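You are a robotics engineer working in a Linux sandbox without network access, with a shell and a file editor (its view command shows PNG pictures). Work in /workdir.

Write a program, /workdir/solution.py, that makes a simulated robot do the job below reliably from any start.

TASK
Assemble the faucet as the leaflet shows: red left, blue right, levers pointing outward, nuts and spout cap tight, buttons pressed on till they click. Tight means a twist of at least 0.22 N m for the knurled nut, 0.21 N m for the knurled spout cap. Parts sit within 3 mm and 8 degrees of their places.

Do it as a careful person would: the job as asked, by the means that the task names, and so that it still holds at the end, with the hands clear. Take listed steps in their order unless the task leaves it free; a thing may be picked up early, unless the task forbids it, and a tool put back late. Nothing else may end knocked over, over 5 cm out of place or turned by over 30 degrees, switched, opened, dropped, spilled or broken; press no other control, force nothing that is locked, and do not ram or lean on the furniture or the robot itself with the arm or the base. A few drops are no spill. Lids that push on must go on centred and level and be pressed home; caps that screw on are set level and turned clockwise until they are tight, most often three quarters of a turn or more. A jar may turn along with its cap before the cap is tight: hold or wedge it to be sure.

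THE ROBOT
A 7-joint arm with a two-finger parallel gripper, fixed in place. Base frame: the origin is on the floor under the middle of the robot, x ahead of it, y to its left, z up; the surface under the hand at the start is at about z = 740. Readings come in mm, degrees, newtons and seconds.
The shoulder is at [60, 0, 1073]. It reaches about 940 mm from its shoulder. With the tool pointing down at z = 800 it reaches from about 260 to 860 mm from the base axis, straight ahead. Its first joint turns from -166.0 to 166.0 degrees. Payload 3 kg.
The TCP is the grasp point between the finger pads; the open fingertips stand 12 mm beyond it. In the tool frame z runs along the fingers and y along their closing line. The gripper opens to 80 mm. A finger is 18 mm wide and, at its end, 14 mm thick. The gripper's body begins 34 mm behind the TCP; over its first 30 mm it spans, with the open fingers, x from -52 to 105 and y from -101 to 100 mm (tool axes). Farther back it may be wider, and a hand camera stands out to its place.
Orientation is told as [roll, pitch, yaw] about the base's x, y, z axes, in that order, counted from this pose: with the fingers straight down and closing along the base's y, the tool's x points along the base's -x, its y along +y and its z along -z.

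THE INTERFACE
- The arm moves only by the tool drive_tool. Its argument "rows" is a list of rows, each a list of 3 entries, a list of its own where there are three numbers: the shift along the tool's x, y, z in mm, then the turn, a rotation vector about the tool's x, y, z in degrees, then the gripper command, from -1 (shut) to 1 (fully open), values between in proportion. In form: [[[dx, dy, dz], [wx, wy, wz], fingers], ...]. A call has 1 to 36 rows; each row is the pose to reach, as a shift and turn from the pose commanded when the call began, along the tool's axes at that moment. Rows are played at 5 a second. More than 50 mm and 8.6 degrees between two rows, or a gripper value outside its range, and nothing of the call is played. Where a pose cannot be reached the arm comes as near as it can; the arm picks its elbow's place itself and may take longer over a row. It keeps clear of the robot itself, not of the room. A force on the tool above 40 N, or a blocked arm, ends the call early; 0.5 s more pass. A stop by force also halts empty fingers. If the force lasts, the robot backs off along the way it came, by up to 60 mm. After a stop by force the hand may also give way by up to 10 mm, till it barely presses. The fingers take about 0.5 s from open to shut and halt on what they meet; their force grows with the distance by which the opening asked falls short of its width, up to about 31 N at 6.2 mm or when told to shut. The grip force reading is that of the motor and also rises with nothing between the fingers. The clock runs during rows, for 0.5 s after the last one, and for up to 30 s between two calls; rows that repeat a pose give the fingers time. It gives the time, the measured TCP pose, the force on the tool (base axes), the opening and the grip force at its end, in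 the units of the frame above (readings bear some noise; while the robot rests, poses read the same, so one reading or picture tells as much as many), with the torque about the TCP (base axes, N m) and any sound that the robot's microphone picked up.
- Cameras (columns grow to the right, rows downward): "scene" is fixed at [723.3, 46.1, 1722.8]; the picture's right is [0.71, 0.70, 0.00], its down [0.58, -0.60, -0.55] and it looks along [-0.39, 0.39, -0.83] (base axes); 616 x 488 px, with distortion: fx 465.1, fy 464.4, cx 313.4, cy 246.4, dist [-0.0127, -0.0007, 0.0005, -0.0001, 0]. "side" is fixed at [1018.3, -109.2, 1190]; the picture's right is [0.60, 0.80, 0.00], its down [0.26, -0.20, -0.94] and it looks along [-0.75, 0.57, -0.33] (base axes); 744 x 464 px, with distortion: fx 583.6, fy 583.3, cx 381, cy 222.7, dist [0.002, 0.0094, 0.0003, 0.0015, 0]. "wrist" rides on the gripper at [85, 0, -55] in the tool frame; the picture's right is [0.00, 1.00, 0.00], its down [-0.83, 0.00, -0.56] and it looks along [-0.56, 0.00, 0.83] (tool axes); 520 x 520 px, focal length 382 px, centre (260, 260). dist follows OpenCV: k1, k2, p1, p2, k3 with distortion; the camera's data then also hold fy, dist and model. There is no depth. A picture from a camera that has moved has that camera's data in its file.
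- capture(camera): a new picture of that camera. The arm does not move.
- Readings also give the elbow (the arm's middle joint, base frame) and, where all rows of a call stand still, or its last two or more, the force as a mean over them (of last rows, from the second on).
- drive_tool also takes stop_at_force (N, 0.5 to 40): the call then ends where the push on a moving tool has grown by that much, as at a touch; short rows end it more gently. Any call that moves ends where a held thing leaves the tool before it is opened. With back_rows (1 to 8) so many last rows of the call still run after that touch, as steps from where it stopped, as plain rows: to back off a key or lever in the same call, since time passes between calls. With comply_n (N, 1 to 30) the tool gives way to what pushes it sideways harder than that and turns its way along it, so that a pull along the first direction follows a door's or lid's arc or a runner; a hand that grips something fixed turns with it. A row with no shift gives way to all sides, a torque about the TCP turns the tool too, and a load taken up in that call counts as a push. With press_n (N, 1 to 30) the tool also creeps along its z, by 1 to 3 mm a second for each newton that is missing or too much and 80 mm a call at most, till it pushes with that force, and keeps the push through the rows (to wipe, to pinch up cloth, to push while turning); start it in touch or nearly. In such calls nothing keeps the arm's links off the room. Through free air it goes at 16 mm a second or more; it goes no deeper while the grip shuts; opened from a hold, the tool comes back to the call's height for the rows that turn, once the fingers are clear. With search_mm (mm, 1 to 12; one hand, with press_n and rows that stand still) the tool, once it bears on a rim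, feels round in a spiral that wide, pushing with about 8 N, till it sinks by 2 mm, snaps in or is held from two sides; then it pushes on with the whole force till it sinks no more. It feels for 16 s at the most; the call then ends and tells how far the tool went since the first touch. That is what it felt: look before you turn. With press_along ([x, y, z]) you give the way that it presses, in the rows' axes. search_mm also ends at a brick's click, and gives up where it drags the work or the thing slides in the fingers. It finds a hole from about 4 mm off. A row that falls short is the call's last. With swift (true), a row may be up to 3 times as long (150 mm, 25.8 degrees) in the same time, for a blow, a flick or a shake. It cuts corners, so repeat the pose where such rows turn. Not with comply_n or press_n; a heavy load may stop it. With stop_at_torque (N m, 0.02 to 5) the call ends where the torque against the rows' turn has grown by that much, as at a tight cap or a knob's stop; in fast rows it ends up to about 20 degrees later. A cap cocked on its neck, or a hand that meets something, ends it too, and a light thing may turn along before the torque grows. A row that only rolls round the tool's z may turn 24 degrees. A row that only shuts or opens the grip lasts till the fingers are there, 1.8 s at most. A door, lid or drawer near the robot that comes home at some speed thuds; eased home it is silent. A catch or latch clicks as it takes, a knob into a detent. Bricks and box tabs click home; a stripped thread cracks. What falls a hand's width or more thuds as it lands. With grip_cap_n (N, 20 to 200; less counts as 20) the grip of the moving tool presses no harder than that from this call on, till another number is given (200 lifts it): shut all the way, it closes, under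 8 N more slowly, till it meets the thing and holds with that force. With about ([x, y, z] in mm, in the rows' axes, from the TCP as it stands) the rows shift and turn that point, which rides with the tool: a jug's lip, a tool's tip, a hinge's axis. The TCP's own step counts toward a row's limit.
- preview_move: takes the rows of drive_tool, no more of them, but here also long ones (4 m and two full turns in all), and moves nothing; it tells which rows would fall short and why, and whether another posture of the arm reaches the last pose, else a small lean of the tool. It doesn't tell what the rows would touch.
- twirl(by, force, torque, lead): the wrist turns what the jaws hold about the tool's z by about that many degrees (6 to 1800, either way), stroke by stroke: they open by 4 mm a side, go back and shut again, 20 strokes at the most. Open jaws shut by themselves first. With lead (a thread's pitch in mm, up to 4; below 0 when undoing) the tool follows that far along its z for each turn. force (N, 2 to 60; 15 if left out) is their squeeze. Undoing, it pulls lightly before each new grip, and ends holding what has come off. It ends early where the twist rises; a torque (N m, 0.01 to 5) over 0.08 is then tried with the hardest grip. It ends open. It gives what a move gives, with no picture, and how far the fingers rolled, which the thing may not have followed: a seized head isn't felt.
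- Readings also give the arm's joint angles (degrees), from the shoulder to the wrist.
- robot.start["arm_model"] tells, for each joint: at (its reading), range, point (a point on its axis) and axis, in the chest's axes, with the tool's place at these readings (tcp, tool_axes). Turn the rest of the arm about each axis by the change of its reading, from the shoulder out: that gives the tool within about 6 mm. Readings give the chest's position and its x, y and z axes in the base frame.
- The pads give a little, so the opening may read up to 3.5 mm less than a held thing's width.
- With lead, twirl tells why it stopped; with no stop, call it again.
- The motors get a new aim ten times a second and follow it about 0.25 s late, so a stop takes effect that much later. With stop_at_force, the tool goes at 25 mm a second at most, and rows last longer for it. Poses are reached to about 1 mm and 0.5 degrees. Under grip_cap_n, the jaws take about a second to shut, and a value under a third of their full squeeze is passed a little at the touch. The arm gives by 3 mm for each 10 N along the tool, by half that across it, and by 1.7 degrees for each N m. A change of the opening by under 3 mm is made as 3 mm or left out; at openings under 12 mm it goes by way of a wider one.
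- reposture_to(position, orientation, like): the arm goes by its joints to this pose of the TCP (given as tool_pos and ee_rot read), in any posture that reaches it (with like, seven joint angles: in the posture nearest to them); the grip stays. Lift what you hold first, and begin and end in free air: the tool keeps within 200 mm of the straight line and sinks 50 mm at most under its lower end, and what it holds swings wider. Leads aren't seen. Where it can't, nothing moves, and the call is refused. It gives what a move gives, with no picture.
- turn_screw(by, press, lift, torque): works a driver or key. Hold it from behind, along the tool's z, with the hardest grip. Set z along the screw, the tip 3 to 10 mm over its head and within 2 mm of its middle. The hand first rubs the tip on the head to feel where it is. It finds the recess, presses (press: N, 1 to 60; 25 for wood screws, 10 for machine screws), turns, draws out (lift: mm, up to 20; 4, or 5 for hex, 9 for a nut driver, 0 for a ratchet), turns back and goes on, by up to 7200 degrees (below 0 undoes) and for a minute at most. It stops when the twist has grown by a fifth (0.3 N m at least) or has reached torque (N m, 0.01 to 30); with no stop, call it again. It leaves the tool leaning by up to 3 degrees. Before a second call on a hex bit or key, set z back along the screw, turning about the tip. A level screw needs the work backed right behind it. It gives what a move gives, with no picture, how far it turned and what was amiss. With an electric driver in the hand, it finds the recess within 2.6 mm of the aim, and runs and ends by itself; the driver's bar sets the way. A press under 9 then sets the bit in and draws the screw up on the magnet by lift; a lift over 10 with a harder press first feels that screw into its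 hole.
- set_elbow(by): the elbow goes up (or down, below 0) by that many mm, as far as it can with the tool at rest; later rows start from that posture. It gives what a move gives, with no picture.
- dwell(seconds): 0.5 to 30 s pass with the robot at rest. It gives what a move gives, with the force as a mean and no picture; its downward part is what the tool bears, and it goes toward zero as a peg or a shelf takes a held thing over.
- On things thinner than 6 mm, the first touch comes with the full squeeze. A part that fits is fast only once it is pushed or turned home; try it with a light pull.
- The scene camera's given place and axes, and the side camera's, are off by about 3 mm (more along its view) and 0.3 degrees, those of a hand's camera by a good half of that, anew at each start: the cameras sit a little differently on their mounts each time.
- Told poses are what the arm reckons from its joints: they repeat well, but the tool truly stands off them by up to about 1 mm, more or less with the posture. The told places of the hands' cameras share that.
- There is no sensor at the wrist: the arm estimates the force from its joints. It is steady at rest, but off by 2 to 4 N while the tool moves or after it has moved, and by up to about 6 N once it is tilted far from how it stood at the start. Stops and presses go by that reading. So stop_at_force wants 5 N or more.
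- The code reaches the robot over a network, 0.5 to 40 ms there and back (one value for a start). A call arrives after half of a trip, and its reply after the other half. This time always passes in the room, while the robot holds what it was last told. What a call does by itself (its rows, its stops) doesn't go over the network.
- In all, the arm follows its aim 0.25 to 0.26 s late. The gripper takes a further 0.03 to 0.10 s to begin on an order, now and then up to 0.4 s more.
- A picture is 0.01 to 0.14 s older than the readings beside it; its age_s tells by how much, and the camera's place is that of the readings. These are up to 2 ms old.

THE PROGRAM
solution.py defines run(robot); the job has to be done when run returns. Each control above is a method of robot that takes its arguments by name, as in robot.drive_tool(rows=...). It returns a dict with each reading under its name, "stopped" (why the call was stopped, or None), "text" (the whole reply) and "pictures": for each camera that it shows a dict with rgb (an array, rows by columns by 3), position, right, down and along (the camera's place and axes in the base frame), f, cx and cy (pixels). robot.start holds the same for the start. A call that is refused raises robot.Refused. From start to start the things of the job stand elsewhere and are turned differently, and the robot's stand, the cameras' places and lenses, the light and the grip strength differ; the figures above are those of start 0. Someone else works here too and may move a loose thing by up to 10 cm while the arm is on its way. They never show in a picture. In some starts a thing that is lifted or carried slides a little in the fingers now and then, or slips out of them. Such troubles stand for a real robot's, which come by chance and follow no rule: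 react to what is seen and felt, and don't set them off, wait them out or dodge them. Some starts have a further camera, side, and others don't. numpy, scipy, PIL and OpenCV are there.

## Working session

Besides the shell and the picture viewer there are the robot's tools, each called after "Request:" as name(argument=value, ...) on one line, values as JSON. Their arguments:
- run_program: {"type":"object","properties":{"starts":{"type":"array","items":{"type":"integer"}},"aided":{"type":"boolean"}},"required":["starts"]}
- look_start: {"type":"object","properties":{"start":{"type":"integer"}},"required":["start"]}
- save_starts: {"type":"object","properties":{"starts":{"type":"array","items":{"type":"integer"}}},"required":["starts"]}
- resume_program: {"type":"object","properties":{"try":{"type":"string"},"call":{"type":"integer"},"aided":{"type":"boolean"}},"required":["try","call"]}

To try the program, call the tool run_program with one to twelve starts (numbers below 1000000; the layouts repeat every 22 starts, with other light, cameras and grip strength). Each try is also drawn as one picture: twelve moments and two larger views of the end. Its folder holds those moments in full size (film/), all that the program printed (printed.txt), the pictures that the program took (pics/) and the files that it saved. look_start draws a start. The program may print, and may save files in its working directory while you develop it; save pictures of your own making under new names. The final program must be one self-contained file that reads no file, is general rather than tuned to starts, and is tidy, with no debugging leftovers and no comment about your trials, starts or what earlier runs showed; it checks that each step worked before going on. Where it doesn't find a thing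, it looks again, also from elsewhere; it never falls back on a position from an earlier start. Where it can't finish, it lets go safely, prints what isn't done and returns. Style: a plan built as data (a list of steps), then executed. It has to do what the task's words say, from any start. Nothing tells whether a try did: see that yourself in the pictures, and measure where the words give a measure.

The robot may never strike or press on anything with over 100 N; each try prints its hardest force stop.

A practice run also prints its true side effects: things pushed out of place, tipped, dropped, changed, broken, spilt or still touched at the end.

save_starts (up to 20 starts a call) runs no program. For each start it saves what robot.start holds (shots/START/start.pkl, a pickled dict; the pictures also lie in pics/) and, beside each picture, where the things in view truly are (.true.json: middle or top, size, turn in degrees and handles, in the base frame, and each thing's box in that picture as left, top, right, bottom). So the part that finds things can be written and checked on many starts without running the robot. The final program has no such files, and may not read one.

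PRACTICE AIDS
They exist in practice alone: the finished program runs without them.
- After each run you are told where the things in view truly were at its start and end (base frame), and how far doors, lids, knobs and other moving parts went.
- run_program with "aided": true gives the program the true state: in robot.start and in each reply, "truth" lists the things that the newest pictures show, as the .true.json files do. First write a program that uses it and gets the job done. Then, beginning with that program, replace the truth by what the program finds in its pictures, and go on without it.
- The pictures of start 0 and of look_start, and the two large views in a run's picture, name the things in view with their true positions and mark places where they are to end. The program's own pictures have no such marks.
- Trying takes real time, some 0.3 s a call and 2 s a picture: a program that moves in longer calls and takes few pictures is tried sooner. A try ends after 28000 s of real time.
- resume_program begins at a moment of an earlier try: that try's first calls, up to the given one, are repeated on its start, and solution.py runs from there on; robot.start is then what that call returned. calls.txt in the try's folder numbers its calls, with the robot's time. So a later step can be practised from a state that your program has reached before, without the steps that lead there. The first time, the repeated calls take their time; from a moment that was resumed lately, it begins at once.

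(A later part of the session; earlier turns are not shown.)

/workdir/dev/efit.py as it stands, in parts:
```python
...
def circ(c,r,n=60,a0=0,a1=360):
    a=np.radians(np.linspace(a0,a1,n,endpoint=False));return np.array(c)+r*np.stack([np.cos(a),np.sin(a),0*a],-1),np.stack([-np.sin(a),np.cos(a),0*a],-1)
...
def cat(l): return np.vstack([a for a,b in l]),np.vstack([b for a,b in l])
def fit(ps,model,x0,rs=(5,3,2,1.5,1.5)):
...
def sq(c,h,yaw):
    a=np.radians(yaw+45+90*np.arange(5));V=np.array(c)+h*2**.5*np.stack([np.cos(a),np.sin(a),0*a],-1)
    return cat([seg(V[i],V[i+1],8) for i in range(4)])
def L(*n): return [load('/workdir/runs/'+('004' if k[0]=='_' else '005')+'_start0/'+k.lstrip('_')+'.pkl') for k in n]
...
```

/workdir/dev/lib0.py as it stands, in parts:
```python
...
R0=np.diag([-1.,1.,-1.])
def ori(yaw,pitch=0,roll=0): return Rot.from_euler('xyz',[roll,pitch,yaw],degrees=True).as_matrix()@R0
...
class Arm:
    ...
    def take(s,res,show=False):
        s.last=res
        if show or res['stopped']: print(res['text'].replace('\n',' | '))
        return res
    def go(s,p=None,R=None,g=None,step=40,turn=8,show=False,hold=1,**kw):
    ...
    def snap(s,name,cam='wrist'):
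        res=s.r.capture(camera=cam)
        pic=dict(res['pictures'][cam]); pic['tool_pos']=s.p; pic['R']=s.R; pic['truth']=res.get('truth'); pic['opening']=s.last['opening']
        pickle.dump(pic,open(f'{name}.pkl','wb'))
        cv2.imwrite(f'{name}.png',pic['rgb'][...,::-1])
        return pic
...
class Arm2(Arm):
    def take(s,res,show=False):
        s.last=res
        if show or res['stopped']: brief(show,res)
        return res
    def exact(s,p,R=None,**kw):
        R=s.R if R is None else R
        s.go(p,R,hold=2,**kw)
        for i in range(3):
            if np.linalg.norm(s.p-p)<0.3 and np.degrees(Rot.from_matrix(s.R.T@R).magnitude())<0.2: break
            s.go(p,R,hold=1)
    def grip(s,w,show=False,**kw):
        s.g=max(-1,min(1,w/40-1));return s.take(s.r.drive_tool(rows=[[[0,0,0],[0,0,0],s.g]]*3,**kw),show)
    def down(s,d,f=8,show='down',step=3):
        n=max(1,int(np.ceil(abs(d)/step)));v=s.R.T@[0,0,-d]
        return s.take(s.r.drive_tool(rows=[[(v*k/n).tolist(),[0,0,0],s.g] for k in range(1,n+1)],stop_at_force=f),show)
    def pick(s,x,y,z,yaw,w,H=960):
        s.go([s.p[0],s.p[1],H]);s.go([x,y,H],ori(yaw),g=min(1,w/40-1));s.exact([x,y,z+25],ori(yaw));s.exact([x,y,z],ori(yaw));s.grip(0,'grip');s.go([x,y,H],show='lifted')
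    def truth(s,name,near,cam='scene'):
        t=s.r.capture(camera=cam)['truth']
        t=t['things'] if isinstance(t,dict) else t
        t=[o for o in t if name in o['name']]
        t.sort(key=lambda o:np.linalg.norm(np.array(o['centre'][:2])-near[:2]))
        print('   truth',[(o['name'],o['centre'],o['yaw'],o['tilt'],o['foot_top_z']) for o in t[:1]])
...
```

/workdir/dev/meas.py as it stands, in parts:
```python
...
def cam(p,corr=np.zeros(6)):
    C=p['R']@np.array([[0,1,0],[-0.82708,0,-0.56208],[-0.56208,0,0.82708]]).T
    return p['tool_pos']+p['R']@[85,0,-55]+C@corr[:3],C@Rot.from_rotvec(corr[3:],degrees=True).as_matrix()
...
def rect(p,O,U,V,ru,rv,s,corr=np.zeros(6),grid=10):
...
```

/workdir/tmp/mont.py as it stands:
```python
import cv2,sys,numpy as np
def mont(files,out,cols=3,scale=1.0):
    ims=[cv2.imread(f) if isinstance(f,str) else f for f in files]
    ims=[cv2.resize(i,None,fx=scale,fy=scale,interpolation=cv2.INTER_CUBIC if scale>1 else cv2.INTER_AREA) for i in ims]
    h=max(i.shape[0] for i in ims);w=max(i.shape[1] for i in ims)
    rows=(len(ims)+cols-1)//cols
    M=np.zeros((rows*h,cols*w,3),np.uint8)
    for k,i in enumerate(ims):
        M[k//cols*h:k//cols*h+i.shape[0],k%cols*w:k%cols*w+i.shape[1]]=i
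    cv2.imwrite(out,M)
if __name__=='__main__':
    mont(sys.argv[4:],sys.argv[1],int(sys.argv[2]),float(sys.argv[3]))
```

Request:
resume_program(try="runs/007_start0", call=235, aided=true)

```text
start 0: the program ran to its end; ended at 370 s after 49 calls; force stops 0; side effects: none; picture: runs/008_start0/film.png
truly, at the start (base frame, mm): base ring middle [44.0, 546.0, 744.0], turned -155.0 degrees; base ring middle [-256.0, 505.0, 744.0], turned -137.0 degrees; base ring middle [-53.0, 342.0, 744.0], turned 155.0 degrees; red cartridge middle [282.0, 609.0, 780.0], turned 83.0 degrees; bell cover middle [205.0, 631.0, 763.0], turned 21.0 degrees; lever handle middle [-48.0, 782.0, 749.0], turned 156.0 degrees; blue cartridge middle [419.0, 392.0, 780.0], turned 164.0 degrees; bell cover middle [-61.0, 577.0, 763.0], turned -72.0 degrees; lever handle middle [-209.0, 621.0, 749.0], turned -16.0 degrees; spout middle [678.0, 468.0, 765.0], turned 168.0 degrees; lift rod middle [514.0, 519.0, 790.0], turned 19.0 degrees; knurled nut middle [82.0, 418.0, 750.0], turned -52.0 degrees; red button middle [342.0, 320.0, 746.0], turned -151.0 degrees; knurled nut middle [-23.0, 431.0, 750.0], turned -47.0 degrees; blue button middle [523.0, 401.0, 746.0], turned 30.0 degrees; knurled spout cap middle [579.0, 408.0, 750.0], turned 14.0 degrees
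truly, at the end (base frame, mm): base ring middle [250.0, 535.0, 816.0], turned -65.0 degrees; base ring middle [352.0, 536.0, 816.0], turned -113.0 degrees; base ring middle [147.0, 535.0, 816.0], turned 66.0 degrees; red cartridge middle [282.0, 609.0, 780.0], turned 83.0 degrees; bell cover middle [205.0, 631.0, 763.0], turned 21.0 degrees; lever handle middle [-48.0, 782.0, 749.0], turned 156.0 degrees; blue cartridge middle [352.0, 534.0, 854.0], turned 179.0 degrees; bell cover middle [-61.0, 577.0, 763.0], turned -72.0 degrees; lever handle middle [-209.0, 621.0, 749.0], turned -16.0 degrees; spout middle [678.0, 468.0, 765.0], turned 168.0 degrees; lift rod middle [514.0, 519.0, 790.0], turned 19.0 degrees; knurled nut middle [352.0, 535.0, 838.0], turned -78.0 degrees; red button middle [342.0, 320.0, 746.0], turned -151.0 degrees; knurled nut middle [-23.0, 431.0, 750.0], turned -47.0 degrees; blue button middle [523.0, 401.0, 746.0], turned 30.0 degrees; knurled spout cap middle [579.0, 408.0, 750.0], turned 14.0 degrees
grip 313.8 [352.0, 534.8, 843.0] [0.3, 40.1, 30.1] F [0.0, 0.6, 0.2] T [0.27, -0.05, 0.17] op 39.4 30.3  
spin 319.3 [352.2, 535.2, 842.5] [0.3, 40.2, -69.9] F [-1.2, 3.5, -1.8] T [0.08, -0.1, -0.22] op 39.4 30.6  
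   truth [('knurled nut', [352.0, 535.0, 838.0], 126.0, 0, [828.0, 848.0])]
grip 329.1 [351.6, 534.5, 843.0] [-0.4, 39.9, 29.7] F [1.0, -0.5, 1.1] T [0.15, 0.08, 0.12] op 40.2 30.6  
spin 334.7 [352.1, 535.6, 842.6] [-0.7, 40.0, -70.6] F [-0.3, 0.3, -0.7] T [0.03, -0.25, -0.19] op 40.2 30.8  
   truth [('knurled nut', [352.0, 535.0, 838.0], 26.0, 0, [828.0, 848.0])]
grip 344.1 [352.0, 534.5, 842.6] [0.2, 40.1, 29.9] F [0.5, 0.1, 1.6] T [0.0, 0.15, 0.11] op 40.4 30.8  
spin 349.6 [352.4, 534.1, 842.2] [0.1, 40.1, -69.6] F [0.6, -1.5, 0.1] T [-0.03, -0.04, 0.01] op 40.6 31.5  
   truth [('knurled nut', [352.0, 535.0, 838.0], -70.0, 0, [828.0, 848.0])]
grip 359.3 [352.2, 535.1, 842.9] [-0.3, 40.1, 29.9] F [-0.8, 3.8, -0.4] T [-0.18, -0.03, 0.38] op 39.9 31.4  
spin 360.1 [351.4, 534.5, 842.9] [-0.4, 40.2, 29.1] F [-0.7, -0.6, -0.4] T [0.36, 0.27, -0.06] op 39.6 30.2 stopped in row 2: the torque grew by the amount asked; the commanded p 
   truth [('knurled nut', [352.0, 535.0, 838.0], -74.0, 0, [828.0, 848.0])]
dwell 361.7 [351.4, 534.6, 842.9] [-0.5, 40.3, 29.4] F [-0.8, 0.2, -0.2] T [0.2, 0.34, 0.1] op 39.4 30.2  
spin 362.8 [351.4, 534.6, 842.9] [-0.4, 40.3, 27.6] F [-0.1, 0.6, 0.0] T [0.09, 0.25, 0.85] op 39.4 29.6  
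   truth [('knurled nut', [352.0, 535.0, 838.0], -76.0, 0, [828.0, 848.0])]
spin 363.9 [352.2, 534.7, 843.2] [-0.4, 40.3, 24.3] F [1.6, 1.1, 0.6] T [0.11, 0.23, 0.72] op 39.8 30.4  
   truth [('knurled nut', [352.0, 535.0, 838.0], -77.0, 0, [828.0, 848.0])]
spin 365.1 [352.7, 535.1, 843.2] [-0.1, 40.3, 21.4] F [1.9, 2.6, -0.3] T [-0.11, 0.12, 0.79] op 40.0 30.9  
   truth [('knurled nut', [352.0, 535.0, 838.0], -77.0, 0, [828.0, 848.0])]
spin 366.2 [352.0, 534.9, 843.0] [-0.1, 40.3, 18.2] F [0.2, 1.6, -0.7] T [0.21, -0.04, 0.51] op 40.4 30.9  
   truth [('knurled nut', [352.0, 535.0, 838.0], -78.0, 0, [828.0, 848.0])]
spin 367.4 [352.7, 535.1, 843.3] [0.0, 40.1, 15.3] F [0.5, 1.6, 0.5] T [0.14, -0.18, 0.37] op 40.5 32.0  
   truth [('knurled nut', [352.0, 535.0, 838.0], -78.0, 0, [828.0, 848.0])]
   truth [('knurled nut', [352.0, 535.0, 838.0], -78.0, 0, [828.0, 848.0])]
```

```bash
cd /workdir; cat > tmp/t.py <<'E'
import sys;sys.path.insert(0,'/workdir/dev')
from efit import *
S=L('_spout','spout0','spout1','spout2','spout3')
def ray(p,u,v):
    o,Cm=cam(p,c0);d=Cm@[(u-260)/p['f'],(v-260)/p['f'],1];return o,d/np.linalg.norm(d)
def tri(rs):
    A=sum(np.eye(3)-np.outer(d,d) for o,d in rs);b=sum((np.eye(3)-np.outer(d,d))@o for o,d in rs);return np.linalg.solve(A,b)
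top=tri([ray(S[0],177*520/480,221*520/480),ray(S[3],80+253/1.1,80+(565-396)/1.1),ray(S[1],80+(922-792)/1.1,80+237/1.1)]);print(top)
def frame(x): return Rot.from_euler('ZYX',[x[3],x[4],x[5]],degrees=True).as_matrix()
def m(x,p):
    P,T=cat([circ([0,0,0],x[6]),sq([0,0,0],x[7],0)]);F=frame(x);return x[:3]+P@F.T,T@F.T
x,q=fit(S,m,[*top,78,19,0,17,7.5]);print(x,q)
F=frame(x);O=x[:3]
for r0 in(8,5.5):print('eye',fit(S,lambda y,p:(lambda P,T:(O+P@F.T,T@F.T))(*circ(y[:3],y[3])),[-35,0,-4,r0],(3,2,1.5)))
cv2.imwrite('tmp/a.png',np.vstack([rect(S[1],O,F[:,0],F[:,2],(-50,130),(-55,30),6,c0),rect(S[4],O,F[:,0],F[:,1],(-50,130),(-28,28),6,c0)]))
V=L('_lever','lever0','lever1')
h=tri([ray(V[0],80+(1258-960)*.75,100+(1218-960)*.75),ray(V[1],80+257/1.1,80+(1007-792)/1.1)]);print(h)
x,q=fit(V,lambda x,p:cat([circ(x[:3],x[3]),sq(x[:3],x[4],x[5])]),[*h,12.5,4.3,-16]);print(x,q)
a=np.radians(x[5]+180);U=np.array([np.cos(a),np.sin(a),0]);O=np.r_[x[:2],740]
p=L('_cap')[0]
b=np.hstack([rect(V[1],O,U,[0,0,1],(-18,65),(-10,30),6,c0),rect(V[0],O+[0,0,10],U,[-U[1],U[0],0],(-18,65),(-20,20),6,c0)])
a=cv2.imread('tmp/a.png');b=cv2.copyMakeBorder(b,0,0,0,a.shape[1]-b.shape[1],0);cv2.imwrite('tmp/a.png',np.vstack([a,b]))
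E
python3 tmp/t.py
```

```text
[671.42 437.71 789.86]
[671.66 437.95 790.21  78.27  18.55  -0.61  17.1    7.23] 0.71
eye (array([-35.  ,   0.09,  -5.81,   7.58]), 0.45)
eye (array([-35.02,   0.05,  -5.15,   5.03]), 0.41)
[-230.24  628.09  757.89]
[-230.24  628.01  758.14   12.15    4.08  -16.06] 0.82
```

View /workdir/tmp/a.png

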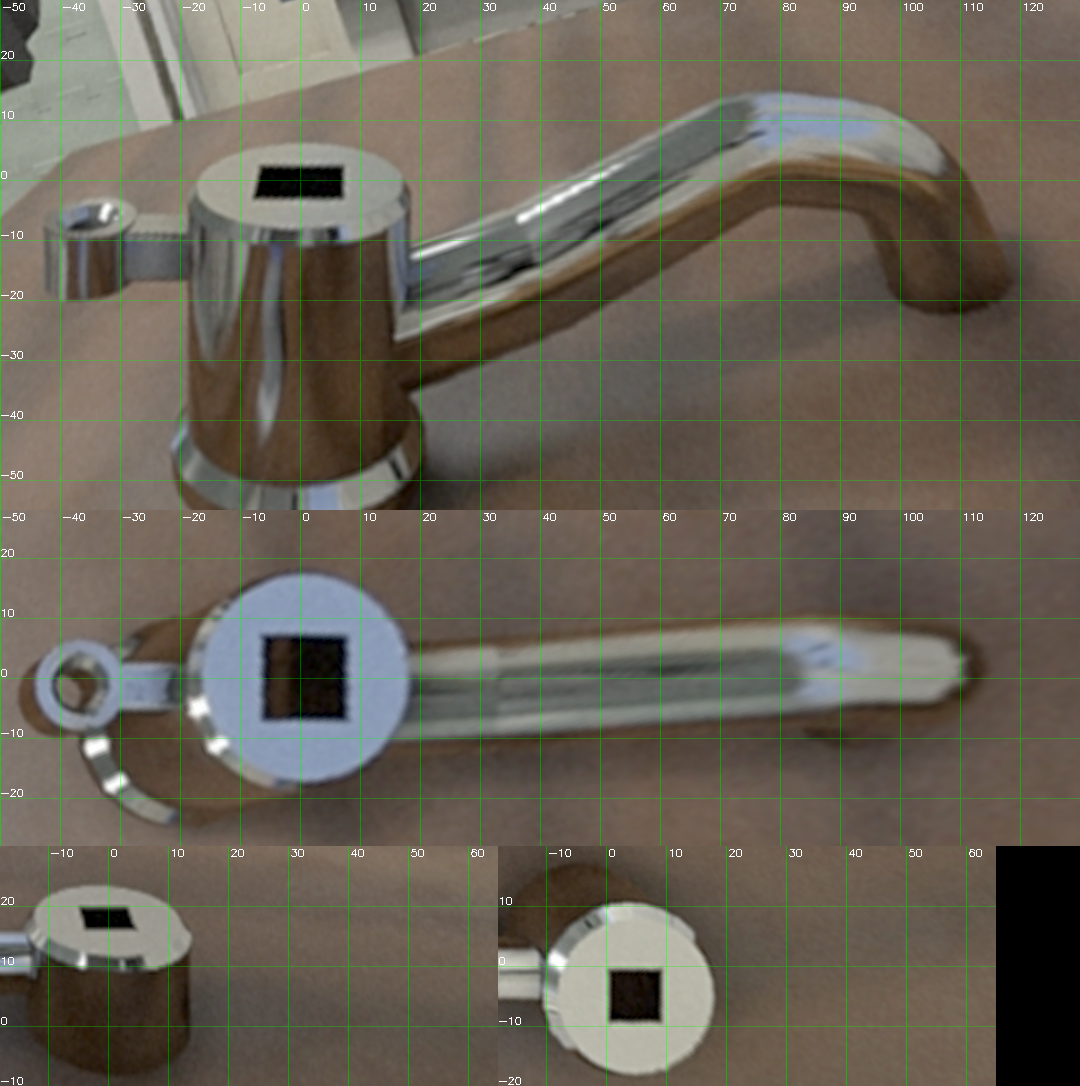

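```bash
cd /workdir; tail -2 runs/008_start0/calls.txt; cat dev/lib0.py > solution.py; cat >> solution.py <<'E'
def run(robot):
    a=Arm2(robot);a.g=0.4
    C=np.array([250.2,534.9,812]);Lv=C+[-102,0,0];Rv=C+[102,0,0]
    a.go(a.p+[0,0,70]);a.go([a.p[0],a.p[1],1000],ori(45))
    a.pick(-61.2,577.3,768,90,70,H=980)
    a.go([Rv[0],Rv[1],980],ori(90));a.exact(Rv+[0,0,120]);a.snap('bell0');a.down(90);a.snap('bell1');a.truth('bell',Rv);a.grip(65);a.go(a.p+[0,0,70]);a.snap('bell2');a.truth('bell',Rv)
    a.pick(-230.2,628,757,-16+180,50)
    a.go([Rv[0],Rv[1],960],ori(180));a.exact(Rv+[0,0,110]);a.snap('lev0');a.down(45);a.snap('lev1');a.truth('lever',Rv);a.grip(45);a.go(a.p+[0,0,50]);a.snap('lev2');a.truth('lever',Rv)
    a.pick(523,401,754,40,40)
    a.go([Rv[0],Rv[1],960],ori(90));a.exact(Rv+[0,0,105]);a.snap('btn0');a.down(25,f=6);a.snap('btn1');a.truth('blue but',Rv)
    for f in (10,15,20): a.take(robot.drive_tool(rows=[[[0,0,0],[0,0,0],-1]]*8,press_n=f),f'press{f}');a.truth('blue but',Rv)
    a.grip(35);a.go(a.p+[0,0,50]);a.snap('btn2');a.truth('blue but',Rv)
    F=Rot.from_euler('ZYX',[78.27,18.55,0],degrees=True).as_matrix();O=np.array([671.66,437.95,790.21])
    R=F@R0;P=O-F[:,2]*2
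    a.go([P[0],P[1],960],R,g=0.5);a.exact(P+F[:,2]*40,R);a.exact(P,R);a.grip(0,'grip');a.snap('sp0');a.go(P+[0,0,200]);a.snap('sp1');a.truth('spout',P)
    a.go([C[0],C[1],1000],ori(-90));a.exact(C+[0,0,120],ori(-90));a.snap('sp2');a.truth('spout',C);a.down(75);a.snap('sp3');a.truth('spout',C);a.grip(55);a.go(a.p+[0,0,60]);a.snap('sp4');a.truth('spout',C)
    a.pick(579,408,755,30,50)
    a.go([C[0],C[1],960],ori(90));a.exact(C+[0,0,95]);a.snap('cap0');a.down(30,f=6);a.snap('cap1');a.truth('cap',C)
    for k in range(2):
        r=a.take(robot.twirl(by=1500,force=15,torque=0.35,lead=1.5),'twirl');a.truth('cap',C);print(r['text'][-600:])
        if r['stopped']:break
    a.go(a.p+[0,0,60]);a.snap('cap2')
    a.pick(513,519,828,45,40,H=1000)
    a.snap('rod0');a.truth('rod',a.p)
    H=C+[0,35,0]
    a.go([H[0],H[1],1000],ori(90));a.exact(H+[0,0,145]);a.snap('rod1');a.down(75,f=6);a.snap('rod2');a.truth('rod',C);a.grip(30);a.go(a.p+[0,0,60]);a.snap('rod3');a.truth('rod',C)
E
```

```text
283 369.7 s capture
284 369.7 s capture
```

Request:
resume_program(try="runs/008_start0", call=283, aided=true)

```text
start 0: the program ran to its end; ended at 662 s after 161 calls; force stops 2, the hardest at 40 N; side effects: faucet button hot on the floor; picture: runs/009_start0/film.png
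truly, at the start (base frame, mm): base ring middle [44.0, 546.0, 744.0], turned -155.0 degrees; base ring middle [-256.0, 505.0, 744.0], turned -137.0 degrees; base ring middle [-53.0, 342.0, 744.0], turned 155.0 degrees; red cartridge middle [282.0, 609.0, 780.0], turned 83.0 degrees; bell cover middle [205.0, 631.0, 763.0], turned 21.0 degrees; lever handle middle [-48.0, 782.0, 749.0], turned 156.0 degrees; blue cartridge middle [419.0, 392.0, 780.0], turned 164.0 degrees; bell cover middle [-61.0, 577.0, 763.0], turned -72.0 degrees; lever handle middle [-209.0, 621.0, 749.0], turned -16.0 degrees; spout middle [678.0, 468.0, 765.0], turned 168.0 degrees; lift rod middle [514.0, 519.0, 790.0], turned 19.0 degrees; knurled nut middle [82.0, 418.0, 750.0], turned -52.0 degrees; red button middle [342.0, 320.0, 746.0], turned -151.0 degrees; knurled nut middle [-23.0, 431.0, 750.0], turned -47.0 degrees; blue button middle [523.0, 401.0, 746.0], turned 30.0 degrees; knurled spout cap middle [579.0, 408.0, 750.0], turned 14.0 degrees
truly, at the end (base frame, mm): base ring middle [250.0, 535.0, 816.0], turned -65.0 degrees; base ring middle [352.0, 536.0, 816.0], turned -113.0 degrees; base ring middle [147.0, 535.0, 816.0], turned 66.0 degrees; red cartridge middle [282.0, 609.0, 780.0], turned 83.0 degrees; bell cover middle [205.0, 631.0, 763.0], turned 21.0 degrees; lever handle middle [-48.0, 782.0, 749.0], turned 156.0 degrees; blue cartridge middle [352.0, 534.0, 854.0], turned 179.0 degrees; bell cover middle [353.0, 535.0, 844.0], turned -71.0 degrees; lever handle middle [374.0, 534.0, 877.0], turned -1.0 degrees; spout middle [354.0, 358.0, 756.0], turned -27.0 degrees; lift rod middle [250.0, 571.0, 786.0], turned 62.0 degrees; knurled nut middle [352.0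, 535.0, 838.0], turned -78.0 degrees; red button middle [12.0, -852.0, 9.0], turned -61.0 degrees; knurled nut middle [-23.0, 431.0, 750.0], turned -47.0 degrees; blue button middle [352.0, 534.0, 893.0], turned 71.0 degrees; knurled spout cap middle [250.0, 535.0, 877.0], turned 74.0 degrees
, [873.0, 893.0])]
twirl 585.2 [250.4, 534.9, 883.4] [-0.6, 0.2, -70.0] F [0.1, 0.3, 0.5] T [-0.07, -0.06, -0.07] op 44.7 0.2  {'fingers rolled': 1060.0, 'strokes': 7}
   truth [('knurled spout cap', [250.0, 535.0, 879.0], 95.0, 0, [869.0, 889.0])]
clock: 585.2
tool_pos: [250.4, 534.9, 883.4]
ee_rot: [-0.6, 0.2, -70.0]
force: [0.1, 0.3, 0.5]
mean force: [-0.11, 0.59, 0.45]
torque: [-0.07, -0.06, -0.07]
opening: 44.7
grip_force: 0.2
joint angles: [117.4, 28.3, -47.9, 121.8, 31.8, 43.2, 118.7]
elbow: [22.9, 204.0, 1325.0]
chest position: [0.1, 0.0, 1072.9]
chest axes: [[1.0, 0.0, 0.0], [0.0, 1.0, 0.0], [0.0, 0.0, 1.0]]
fingers rolled: 1060.0
strokes: 7
twirl 632.3 [250.5, 535.0, 882.1] [0.1, 0.6, 27.7] F [0.1, 0.3, 0.8] T [0.03, 0.0, -0.05] op 44.5 0.1 the twist at the wrist rose to the torque asked for {'fingers rolled': 437.0, 'strokes': 5}
   truth [('knurled spout cap', [250.0, 535.0, 877.0], 74.0, 0, [867.0, 887.0])]
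clock: 632.3
tool_pos: [250.5, 535.0, 882.1]
ee_rot: [0.1, 0.6, 27.7]
force: [0.1, 0.3, 0.8]
mean force: [0.12, 0.42, 0.85]
torque: [0.03, 0.0, -0.05]
opening: 44.5
grip_force: 0.1
joint angles: [72.4, 19.3, -2.1, 123.2, 1.9, 37.9, 41.2]
elbow: [118.1, 172.9, 1344.1]
chest position: [0.1, 0.0, 1072.9]
chest axes: [[1.0, 0.0, 0.0], [0.0, 1.0, 0.0], [0.0, 0.0, 1.0]]
fingers rolled: 437.0
strokes: 5
stopped: the twist at the wrist rose to the torque asked for
False 633.2 [249.9, 534.9, 886.8] [0.0, 0.7, 27.9] F [0.5, 0.5, -0.8] T [0.06, 0.06, -0.08] op 28.3 30.8 stopped in row 2: the force on the tool passed its limit at 40 N (the  {'stops so far': '1, the hardest at 40 N'}
False 634.0 [249.9, 534.8, 886.9] [-0.1, 0.8, 27.9] F [2.4, 3.5, 0.0] T [0.05, 0.06, -0.17] op 28.3 31.3 stopped in row 2: the force on the tool passed its limit at 40 N (the  {'stops so far': '2, the hardest at 40 N'}
grip 646.0 [512.7, 518.4, 828.0] [0.0, -0.1, 45.0] F [0.5, 0.8, 0.4] T [-0.13, 0.03, -0.22] op 13.0 31.2  {'stops so far': '2, the hardest at 40 N'}
lifted 647.7 [513.3, 518.9, 999.8] [0.0, 0.0, 45.0] F [-0.1, 1.2, 0.4] T [-0.19, -0.08, -0.06] op 12.9 30.9  {'stops so far': '2, the hardest at 40 N'}
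   truth [('lift rod', [514.0, 520.0, 962.0], 19.0, 0, [918.0, 1006.0])]
down 659.5 [250.3, 570.3, 882.8] [0.2, 0.3, 90.3] F [-0.9, 1.8, 0.9] T [-0.14, -0.22, 0.02] op 13.0 31.2  {'stops so far': '2, the hardest at 40 N'}
   truth [('lift rod', [250.0, 571.0, 844.0], 61.0, 1, [800.0, 888.0])]
   truth [('lift rod', [250.0, 571.0, 786.0], 62.0, 0, [742.0, 830.0])]
```

```bash
cd /workdir; R=runs/009_start0; head -c 4200 $R/printed.txt; python3 - <<'E'
import sys;sys.path.insert(0,'tmp')
from mont import *
R='runs/009_start0/'
ims=[cv2.imread(R+n+'.png')[150:520,75:445] for n in 'bell0 bell1 lev0 lev2 btn0 btn2 sp2 sp4 cap0 rod1 rod2 rod3'.split()]
mont(ims,'tmp/b.png',4,0.95)
E
```

```text
grip 386.6 [-61.3, 577.6, 768.0] [0.2, -0.1, 89.7] F [0.8, 0.0, -0.9] T [0.04, -0.01, -0.14] op 47.2 30.9  
lifted 388.6 [-61.8, 576.6, 979.8] [0.2, -0.1, 89.7] F [-0.8, 1.9, -2.2] T [-0.14, -0.16, -0.15] op 47.2 30.8  
down 399.7 [352.3, 534.7, 859.3] [-0.5, 0.0, 90.0] F [-0.6, 0.6, 1.1] T [-0.14, -0.18, 0.0] op 47.2 31.2 stopped in row 27: the force on the tool changed by as much as was ask 
   truth [('bell cover', [352.0, 534.0, 855.0], -72.0, 1, [831.0, 879.0])]
   truth [('bell cover', [353.0, 535.0, 844.0], -71.0, 0, [821.0, 868.0])]
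grip 416.8 [-229.7, 628.4, 756.2] [0.1, -0.2, 164.3] F [-0.8, 0.5, 0.1] T [-0.03, -0.23, -0.01] op 26.1 31.6  
lifted 418.7 [-230.8, 627.3, 960.5] [0.1, -0.2, 164.3] F [0.3, 1.1, -0.9] T [-0.1, -0.02, -0.07] op 26.1 31.1  
down 430.0 [351.6, 534.7, 884.2] [0.0, 0.1, 179.9] F [-0.7, 1.0, 1.3] T [-0.02, -0.08, 0.04] op 26.1 30.8 stopped in row 15: the force on the tool changed by as much as was ask 
   truth [('lever handle', [374.0, 534.0, 877.0], -1.0, 0, [868.0, 886.0])]
   truth [('lever handle', [374.0, 534.0, 877.0], -1.0, 0, [868.0, 886.0])]
grip 445.8 [523.2, 401.0, 753.8] [-0.2, 0.0, 40.0] F [-0.8, 0.6, 0.2] T [-0.02, -0.12, -0.12] op 17.8 31.0  
lifted 447.7 [522.8, 400.8, 960.3] [-0.2, 0.0, 40.0] F [-0.4, 0.4, 0.2] T [0.02, -0.02, -0.09] op 17.8 30.9  
down 455.9 [352.2, 534.7, 902.1] [0.1, -0.1, 89.8] F [0.6, 0.0, 1.3] T [-0.09, 0.04, 0.02] op 17.4 31.2 stopped in row 7: the force on the tool changed by as much as was aske 
   truth [('blue button', [352.0, 535.0, 894.0], 71.0, 0, [888.0, 900.0])]
press10 458.1 [352.1, 534.5, 900.6] [0.0, -0.1, 89.8] F [-0.2, -4.2, 9.5] T [-0.2, 0.03, 0.05] op 17.4 30.7  {'heard': 'snap'}
   truth [('blue button', [352.0, 534.0, 893.0], 71.0, 0, [886.0, 899.0])]
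press15 460.2 [352.1, 534.5, 900.6] [-0.1, -0.1, 89.8] F [-0.7, -5.7, 13.6] T [-0.2, 0.06, 0.04] op 17.4 30.9  
   truth [('blue button', [352.0, 534.0, 893.0], 71.0, 0, [886.0, 899.0])]
press20 462.3 [352.1, 534.6, 900.6] [-0.1, -0.2, 89.8] F [-2.0, -8.2, 19.9] T [-0.18, 0.08, 0.03] op 17.4 30.7  
   truth [('blue button', [352.0, 534.0, 893.0], 71.0, 0, [886.0, 899.0])]
   truth [('blue button', [352.0, 534.0, 893.0], 71.0, 0, [886.0, 899.0])]
grip 477.1 [671.9, 437.5, 788.5] [0.0, 18.4, 78.6] F [-0.1, 0.7, -0.8] T [-0.05, 0.04, -0.07] op 36.6 30.8  
   truth [('spout', [677.0, 466.0, 923.0], 169.0, 22, [864.0, 982.0])]
   truth [('spout', [263.0, 497.0, 969.0], 4.0, 10, [924.0, 1015.0])]
down 492.6 [260.8, 532.7, 925.7] [-0.4, 0.1, -85.8] F [-0.1, 1.7, -2.7] T [-0.05, 0.0, -0.03] op 36.4 30.9 stopped in row 24: the force on the tool changed by as much as was ask 
   truth [('spout', [263.0, 497.0, 906.0], 4.0, 11, [859.0, 952.0])]
   truth [('spout', [354.0, 358.0, 756.0], -27.0, 93, [727.0, 784.0])]
grip 509.8 [578.5, 408.0, 755.4] [0.0, 0.1, 30.4] F [-0.1, 0.4, -0.1] T [-0.03, -0.18, -0.06] op 28.6 30.9  
lifted 511.7 [578.6, 407.5, 960.1] [0.0, 0.1, 30.4] F [-0.6, 0.4, -1.8] T [0.03, -0.12, -0.22] op 28.6 31.1  
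down 520.4 [250.1, 534.2, 888.1] [-0.1, 0.0, 90.3] F [-0.7, 0.6, 1.9] T [-0.12, -0.12, 0.05] op 28.6 31.2 stopped in row 8: the force on the tool changed by as much as was aske 
   truth [('knurled spout cap', [250.0, 535.0, 883.0], 74.0, 0, [873.0, 893.0])]
twirl 585.2 [250.4, 534.9, 883.4] [-0.6, 0.2, -70.0] F [0.1, 0.3, 0.5] T [-0.07, -0.06, -0.07] op 44.7 0.2  {'fingers rolled': 1060.0, 'strokes': 7}
   truth [('knurled spout cap', [250.0, 535.0, 879.0], 95.0, 0, [869.0, 889.0])]
clock: 585.2
tool_pos: [250.4, 534.9, 883.4]
ee_rot: [-0.6, 0.2, -70.0]
force: [0.1, 0.3, 0.5]
mean force: [-0.11, 0.59, 0.45]
torque: [-0.07, -0.06, -0.07]
opening: 44.7
grip_force: 0.2
joint angles: [117.4, 28.3, -47.9, 121.8, 31.8, 43.2, 118.7]
elbow: [22.9, 204.0, 1325.0]
chest position: [0.1, 0.0, 1072.9]
chest axes: [[1.0, 0.0, 0.0], [0.0, 1.0, 0.0], [0.0, 0.0, 1.0]]
fingers rolled: 1060.0
strokes: 7
twirl 632.3 [250.5, 535.0, 882.1] [0.1, 0.6, 27.7] F [0.1, 0.3, 0.8] T [0.03, 0.0, -0.05] op 44.5 0.1 the twist at the wrist rose to the torque asked for {'fingers rolled': 437.0, 'strokes': 5}
   truth [('knurled spout cap', [250.0, 535.0, 877.0], 74.0, 0, [867.0, 887.0])]
clock: 632.3
too
```

View /workdir/tmp/b.png

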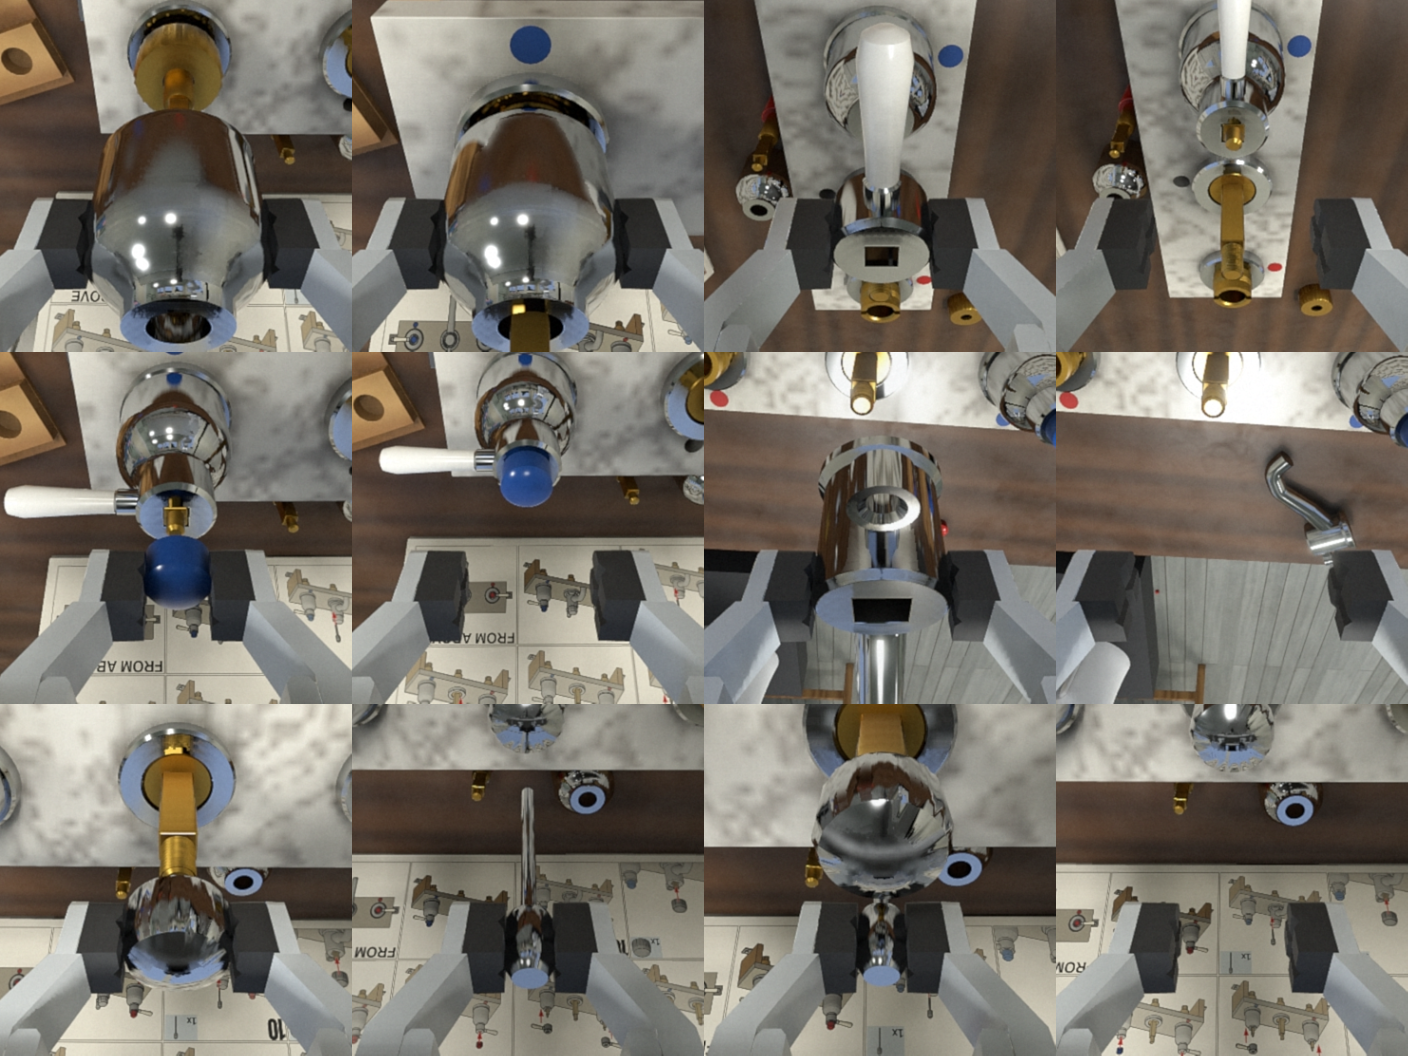

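```bash
cd /workdir; grep -n "" runs/009_start0/calls.txt | awk '$2>462 && $2<472' | cut -d: -f2; cat dev/lib0.py > solution.py; cat >> solution.py <<'E'
def run(robot):
    a=Arm2(robot);a.g=0
    C=np.array([250.2,534.9,812]);Lv=C+[-102,0,0];Rv=C+[102,0,0]
    F=Rot.from_euler('ZYX',[78.27,18.55,0],degrees=True).as_matrix();O=np.array([671.66,437.95,790.21])
    G=np.array([31,0,-11.])
    R=F@R0;P=O+F@G
    a.go([P[0],P[1],960],R,g=0);a.exact(P+F[:,2]*40,R);a.snap('spa');a.exact(P,R);a.grip(0,'grip');a.snap('sp0');a.go(P+[0,0,200]);a.snap('sp1');a.truth('spout',P)
    a.go([C[0],C[1],1000],ori(170));R=ori(-90);F=R@R0
    a.go([C[0],C[1],1000],R,show='hover')
    T=C+[0,0,55]+F@G
    a.exact(T+[0,0,65],R,show='exact');a.snap('sp2');a.truth('spout',C);a.down(70);a.snap('sp3');a.snap('sp3s','side');a.truth('spout',C);a.grip(35);a.go(a.p+[0,0,70]);a.snap('sp4');a.truth('spout',C)
    a.go([250,450,1000],ori(170));a.go([250,450,1000],ori(90))
    rng=np.random.default_rng(0)
    # accuracy with the commanded pose tracked
    cp,cR=a.p,a.R
    def to(p,R,n,hold,tag):
        nonlocal cp,cR
        d=cR.T@(p-cp);w=Rot.from_matrix(cR.T@R).as_rotvec(degrees=True)
        rows=[[(d*k/n).tolist(),(w*k/n).tolist(),0] for k in range(1,n+1)];rows+=[rows[-1]]*hold
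        a.take(robot.drive_tool(rows=rows));cp,cR=p,R
        print(tag,(a.p-p).round(1),Rot.from_matrix(a.R@R.T).as_rotvec(degrees=True).round(1),a.last['force'])
    for k in range(4):
        p=np.array([250,500,1000.])+rng.uniform(-80,80,3)*[1,1,0.3];R=ori(rng.uniform(60,120))
        to(p,R,9,0,'big');to(p,R,1,3,' wait');e=a.p-p
        to(p-e,R,1,1,' corr %s'%e.round(1));print('   left',(a.p-p).round(1))
        for j in range(1,4): to(p-e-[0,0,8*j],R,3,0,'  down');print('   left',(a.p-p).round(1))
E
```

```text
357 462.3 s drive_tool
358 462.3 s capture
359 464.1 s drive_tool
360 465.2 s drive_tool
361 465.2 s capture
362 465.3 s capture
363 468.1 s drive_tool
364 469.6 s drive_tool
365 470.3 s drive_tool
366 471.0 s drive_tool
367 471.7 s drive_tool
```

Request:
resume_program(try="runs/009_start0", call=361, aided=true)

```text
start 0: the program ran to its end; ended at 534 s after 57 calls; force stops 0; side effects: none; picture: runs/010_start0/film.png
truly, at the start (base frame, mm): base ring middle [44.0, 546.0, 744.0], turned -155.0 degrees; base ring middle [-256.0, 505.0, 744.0], turned -137.0 degrees; base ring middle [-53.0, 342.0, 744.0], turned 155.0 degrees; red cartridge middle [282.0, 609.0, 780.0], turned 83.0 degrees; bell cover middle [205.0, 631.0, 763.0], turned 21.0 degrees; lever handle middle [-48.0, 782.0, 749.0], turned 156.0 degrees; blue cartridge middle [419.0, 392.0, 780.0], turned 164.0 degrees; bell cover middle [-61.0, 577.0, 763.0], turned -72.0 degrees; lever handle middle [-209.0, 621.0, 749.0], turned -16.0 degrees; spout middle [678.0, 468.0, 765.0], turned 168.0 degrees; lift rod middle [514.0, 519.0, 790.0], turned 19.0 degrees; knurled nut middle [82.0, 418.0, 750.0], turned -52.0 degrees; red button middle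 [342.0, 320.0, 746.0], turned -151.0 degrees; knurled nut middle [-23.0, 431.0, 750.0], turned -47.0 degrees; blue button middle [523.0, 401.0, 746.0], turned 30.0 degrees; knurled spout cap middle [579.0, 408.0, 750.0], turned 14.0 degrees
truly, at the end (base frame, mm): base ring middle [250.0, 535.0, 816.0], turned -65.0 degrees; base ring middle [352.0, 536.0, 816.0], turned -113.0 degrees; base ring middle [147.0, 535.0, 816.0], turned 66.0 degrees; red cartridge middle [282.0, 609.0, 780.0], turned 83.0 degrees; bell cover middle [205.0, 631.0, 763.0], turned 21.0 degrees; bell cover middle [353.0, 535.0, 844.0], turned -71.0 degrees; lever handle middle [374.0, 534.0, 877.0], turned -1.0 degrees; spout middle [678.0, 468.0, 765.0], turned 168.0 degrees; lift rod middle [514.0, 519.0, 790.0], turned 19.0 degrees; red button middle [342.0, 320.0, 746.0], turned -151.0 degrees; knurled nut middle [-23.0, 431.0, 750.0], turned -47.0 degrees; blue button middle [352.0, 534.0, 893.0], turned 74.0 degrees; knurled spout cap middle [579.0, 408.0, 750.0], turned 14.0 degrees; parts board middle [543.0, 568.0, 763.0], turned 19.0 degrees; leaflet middle [260.0, 818.0, 873.0], turned 0.0 degrees
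th [('spout', [678.0, 468.0, 765.0], 168.0, 19, [709.0, 821.0])]
hover 484.2 [251.0, 534.6, 1000.1] [0.0, 0.1, -89.9] F [-0.3, 0.7, -0.8] T [-0.04, -0.02, -0.09] op 0.0 24.3  
exact 485.7 [249.4, 503.6, 921.3] [0.0, 0.1, -90.0] F [0.9, 1.4, 0.7] T [-0.07, 0.03, -0.03] op 0.0 23.9  
   truth [('knurled spout cap', [579.0, 408.0, 750.0], 14.0, 0, [740.0, 760.0])]
down 493.8 [250.5, 503.4, 851.0] [0.0, -0.4, -90.0] F [0.5, 1.1, 0.7] T [-0.18, 0.02, 0.03] op 0.0 24.2  
   truth [('knurled spout cap', [579.0, 408.0, 750.0], 14.0, 0, [740.0, 760.0])]
   truth [('knurled spout cap', [579.0, 408.0, 750.0], 14.0, 0, [740.0, 760.0])]
big [ 0.3 -0.1  0.4] [ 0.1 -0.3 -0.2] [-0.5, 0.8, 0.3]
 wait [ 0.1 -0.2  0.5] [ 0.1 -0.3  0. ] [-0.5, 0.7, 0.6]
 corr [ 0.1 -0.2  0.5] [ 0.2 -0.3  1.1] [ 0.1 -0.3  0. ] [-0.4, 0.6, 0.8]
   left [ 0.1 -0.2  0.5]
  down [ 0.4 -0.4  0.7] [ 0.1 -0.3  0. ] [0.5, 1.1, 1.6]
   left [ 0.3 -0.3 -7.9]
  down [ 0.2 -0.4  0.3] [ 0.1 -0.3  0. ] [0.2, 1.0, 1.8]
   left [  0.1  -0.3 -16.3]
  down [ 0.2 -0.   0.9] [ 0.1 -0.3 -0.1] [-0.5, 0.3, 2.1]
   left [  0.1   0.1 -23.7]
big [-0.8 -0.2  0.5] [-0.4 -0.3 -0.1] [-0.3, 1.0, -0.2]
 wait [-0.5 -0.5  0.3] [-0.3 -0.3 -0.3] [-0.4, 1.0, -0.2]
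 corr [-0.5 -0.5  0.3] [-0.4 -0.6  0.6] [-0.3 -0.3 -0.3] [-0.6, 1.1, 0.0]
   left [ 0.1 -0.   0.3]
  down [-0.1  0.   0.7] [-0.3 -0.3 -0.3] [-0.3, 1.4, 1.4]
   left [ 0.4  0.6 -7.6]
  down [-0.4 -0.3  0.3] [-0.4 -0.3 -0.3] [0.0, 1.6, 1.4]
   left [  0.1   0.3 -16. ]
  down [-0.3 -0.3  0.6] [-0.3 -0.3 -0.3] [-0.4, 1.2, 1.0]
   left [  0.2   0.3 -23.7]
big [-0.3 -0.7  0.4] [-0.2 -0.1 -0.1] [0.0, 0.3, -0.8]
 wait [-0.3 -0.4  0.2] [-0.2 -0.1  0. ] [0.4, 0.3, -0.7]
 corr [-0.3 -0.4  0.2] [-0.6 -0.8  0.5] [-0.2 -0.1  0. ] [0.2, 0.5, -0.5]
   left [-0.3 -0.4  0.2]
  down [-0.6 -0.5  0.1] [-0.2 -0.1  0. ] [-0.6, 0.5, 0.9]
   left [-0.3 -0.1 -8.2]
  down [-0.1 -0.5 -0.1] [-0.2 -0.1  0. ] [-0.6, -0.4, 0.6]
   left [  0.2  -0.1 -16.4]
  down [-0.2 -0.3 -0.1] [-0.2 -0.1  0. ] [-0.2, -0.5, 0.8]
   left [  0.1   0.1 -24.4]
big [-0.2 -0.7  0.9] [ 0.2 -0.2 -0.2] [-0.8, 1.8, 0.2]
 wait [-0.2 -0.4  0.9] [ 0.  -0.2 -0.2] [-0.9, 1.9, -0.2]
 corr [-0.2 -0.4  0.9] [-0.6 -0.6  1. ] [ 0.  -0.2 -0.2] [-1.0, 1.5, 0.5]
   left [-0.4 -0.3  0.1]
  down [-0.5 -0.4  0.8] [ 0.  -0.2 -0.2] [-0.8, 0.4, 1.3]
   left [-0.3 -0.1 -8.1]
  down [-0.2 -0.   1. ] [ 0.  -0.2 -0.2] [-0.8, -0.5, 0.7]
   left [  0.    0.3 -15.9]
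  down [-0.8 -0.   0.1] [ 0.1 -0.1 -0.2] [-0.9, -0.1, 1.8]
   left [ -0.6   0.3 -24.8]
```

```bash
cd /workdir; R=runs/010_start0; head -c 1500 $R/printed.txt; python3 - <<'E'
import sys;sys.path.insert(0,'tmp')
from mont import *
R='runs/010_start0/'
ims=[cv2.imread(R+n+'.png') for n in 'sp2 sp3 sp4'.split()]+[cv2.resize(cv2.imread(R+'sp3s.png')[100:330,290:520],(520,520))]
mont(ims,'tmp/b.png',4,0.7)
E
```

```text
grip 476.6 [658.9, 463.2, 847.9] [-0.4, 17.7, 78.9] F [0.2, 0.6, -0.2] T [-0.03, 0.0, 0.0] op 0.0 24.1  
   truth [('spout', [678.0, 468.0, 765.0], 168.0, 19, [709.0, 821.0])]
hover 484.2 [251.0, 534.6, 1000.1] [0.0, 0.1, -89.9] F [-0.3, 0.7, -0.8] T [-0.04, -0.02, -0.09] op 0.0 24.3  
exact 485.7 [249.4, 503.6, 921.3] [0.0, 0.1, -90.0] F [0.9, 1.4, 0.7] T [-0.07, 0.03, -0.03] op 0.0 23.9  
   truth [('knurled spout cap', [579.0, 408.0, 750.0], 14.0, 0, [740.0, 760.0])]
down 493.8 [250.5, 503.4, 851.0] [0.0, -0.4, -90.0] F [0.5, 1.1, 0.7] T [-0.18, 0.02, 0.03] op 0.0 24.2  
   truth [('knurled spout cap', [579.0, 408.0, 750.0], 14.0, 0, [740.0, 760.0])]
   truth [('knurled spout cap', [579.0, 408.0, 750.0], 14.0, 0, [740.0, 760.0])]
big [ 0.3 -0.1  0.4] [ 0.1 -0.3 -0.2] [-0.5, 0.8, 0.3]
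 wait [ 0.1 -0.2  0.5] [ 0.1 -0.3  0. ] [-0.5, 0.7, 0.6]
 corr [ 0.1 -0.2  0.5] [ 0.2 -0.3  1.1] [ 0.1 -0.3  0. ] [-0.4, 0.6, 0.8]
   left [ 0.1 -0.2  0.5]
  down [ 0.4 -0.4  0.7] [ 0.1 -0.3  0. ] [0.5, 1.1, 1.6]
   left [ 0.3 -0.3 -7.9]
  down [ 0.2 -0.4  0.3] [ 0.1 -0.3  0. ] [0.2, 1.0, 1.8]
   left [  0.1  -0.3 -16.3]
  down [ 0.2 -0.   0.9] [ 0.1 -0.3 -0.1] [-0.5, 0.3, 2.1]
   left [  0.1   0.1 -23.7]
big [-0.8 -0.2  0.5] [-0.4 -0.3 -0.1] [-0.3, 1.0, -0.2]
 wait [-0.5 -0.5  0.3] [-0.3 -0.3 -0.3] [-0.4, 1.0, -0.2]
 corr [-0.5 -0.5  0.3] [-0.4 -0.6  0.6] [-0.3 -0.3 -0.3] [-0.6, 1.1, 0.0]
   left [ 0.1 -0.   0.3]
  down [-0.1  0.   0.7] [-0.3 -0.3 -0.3] [-0.3, 1.4, 1.4]
   left [ 0.4  0.6 -7.
```

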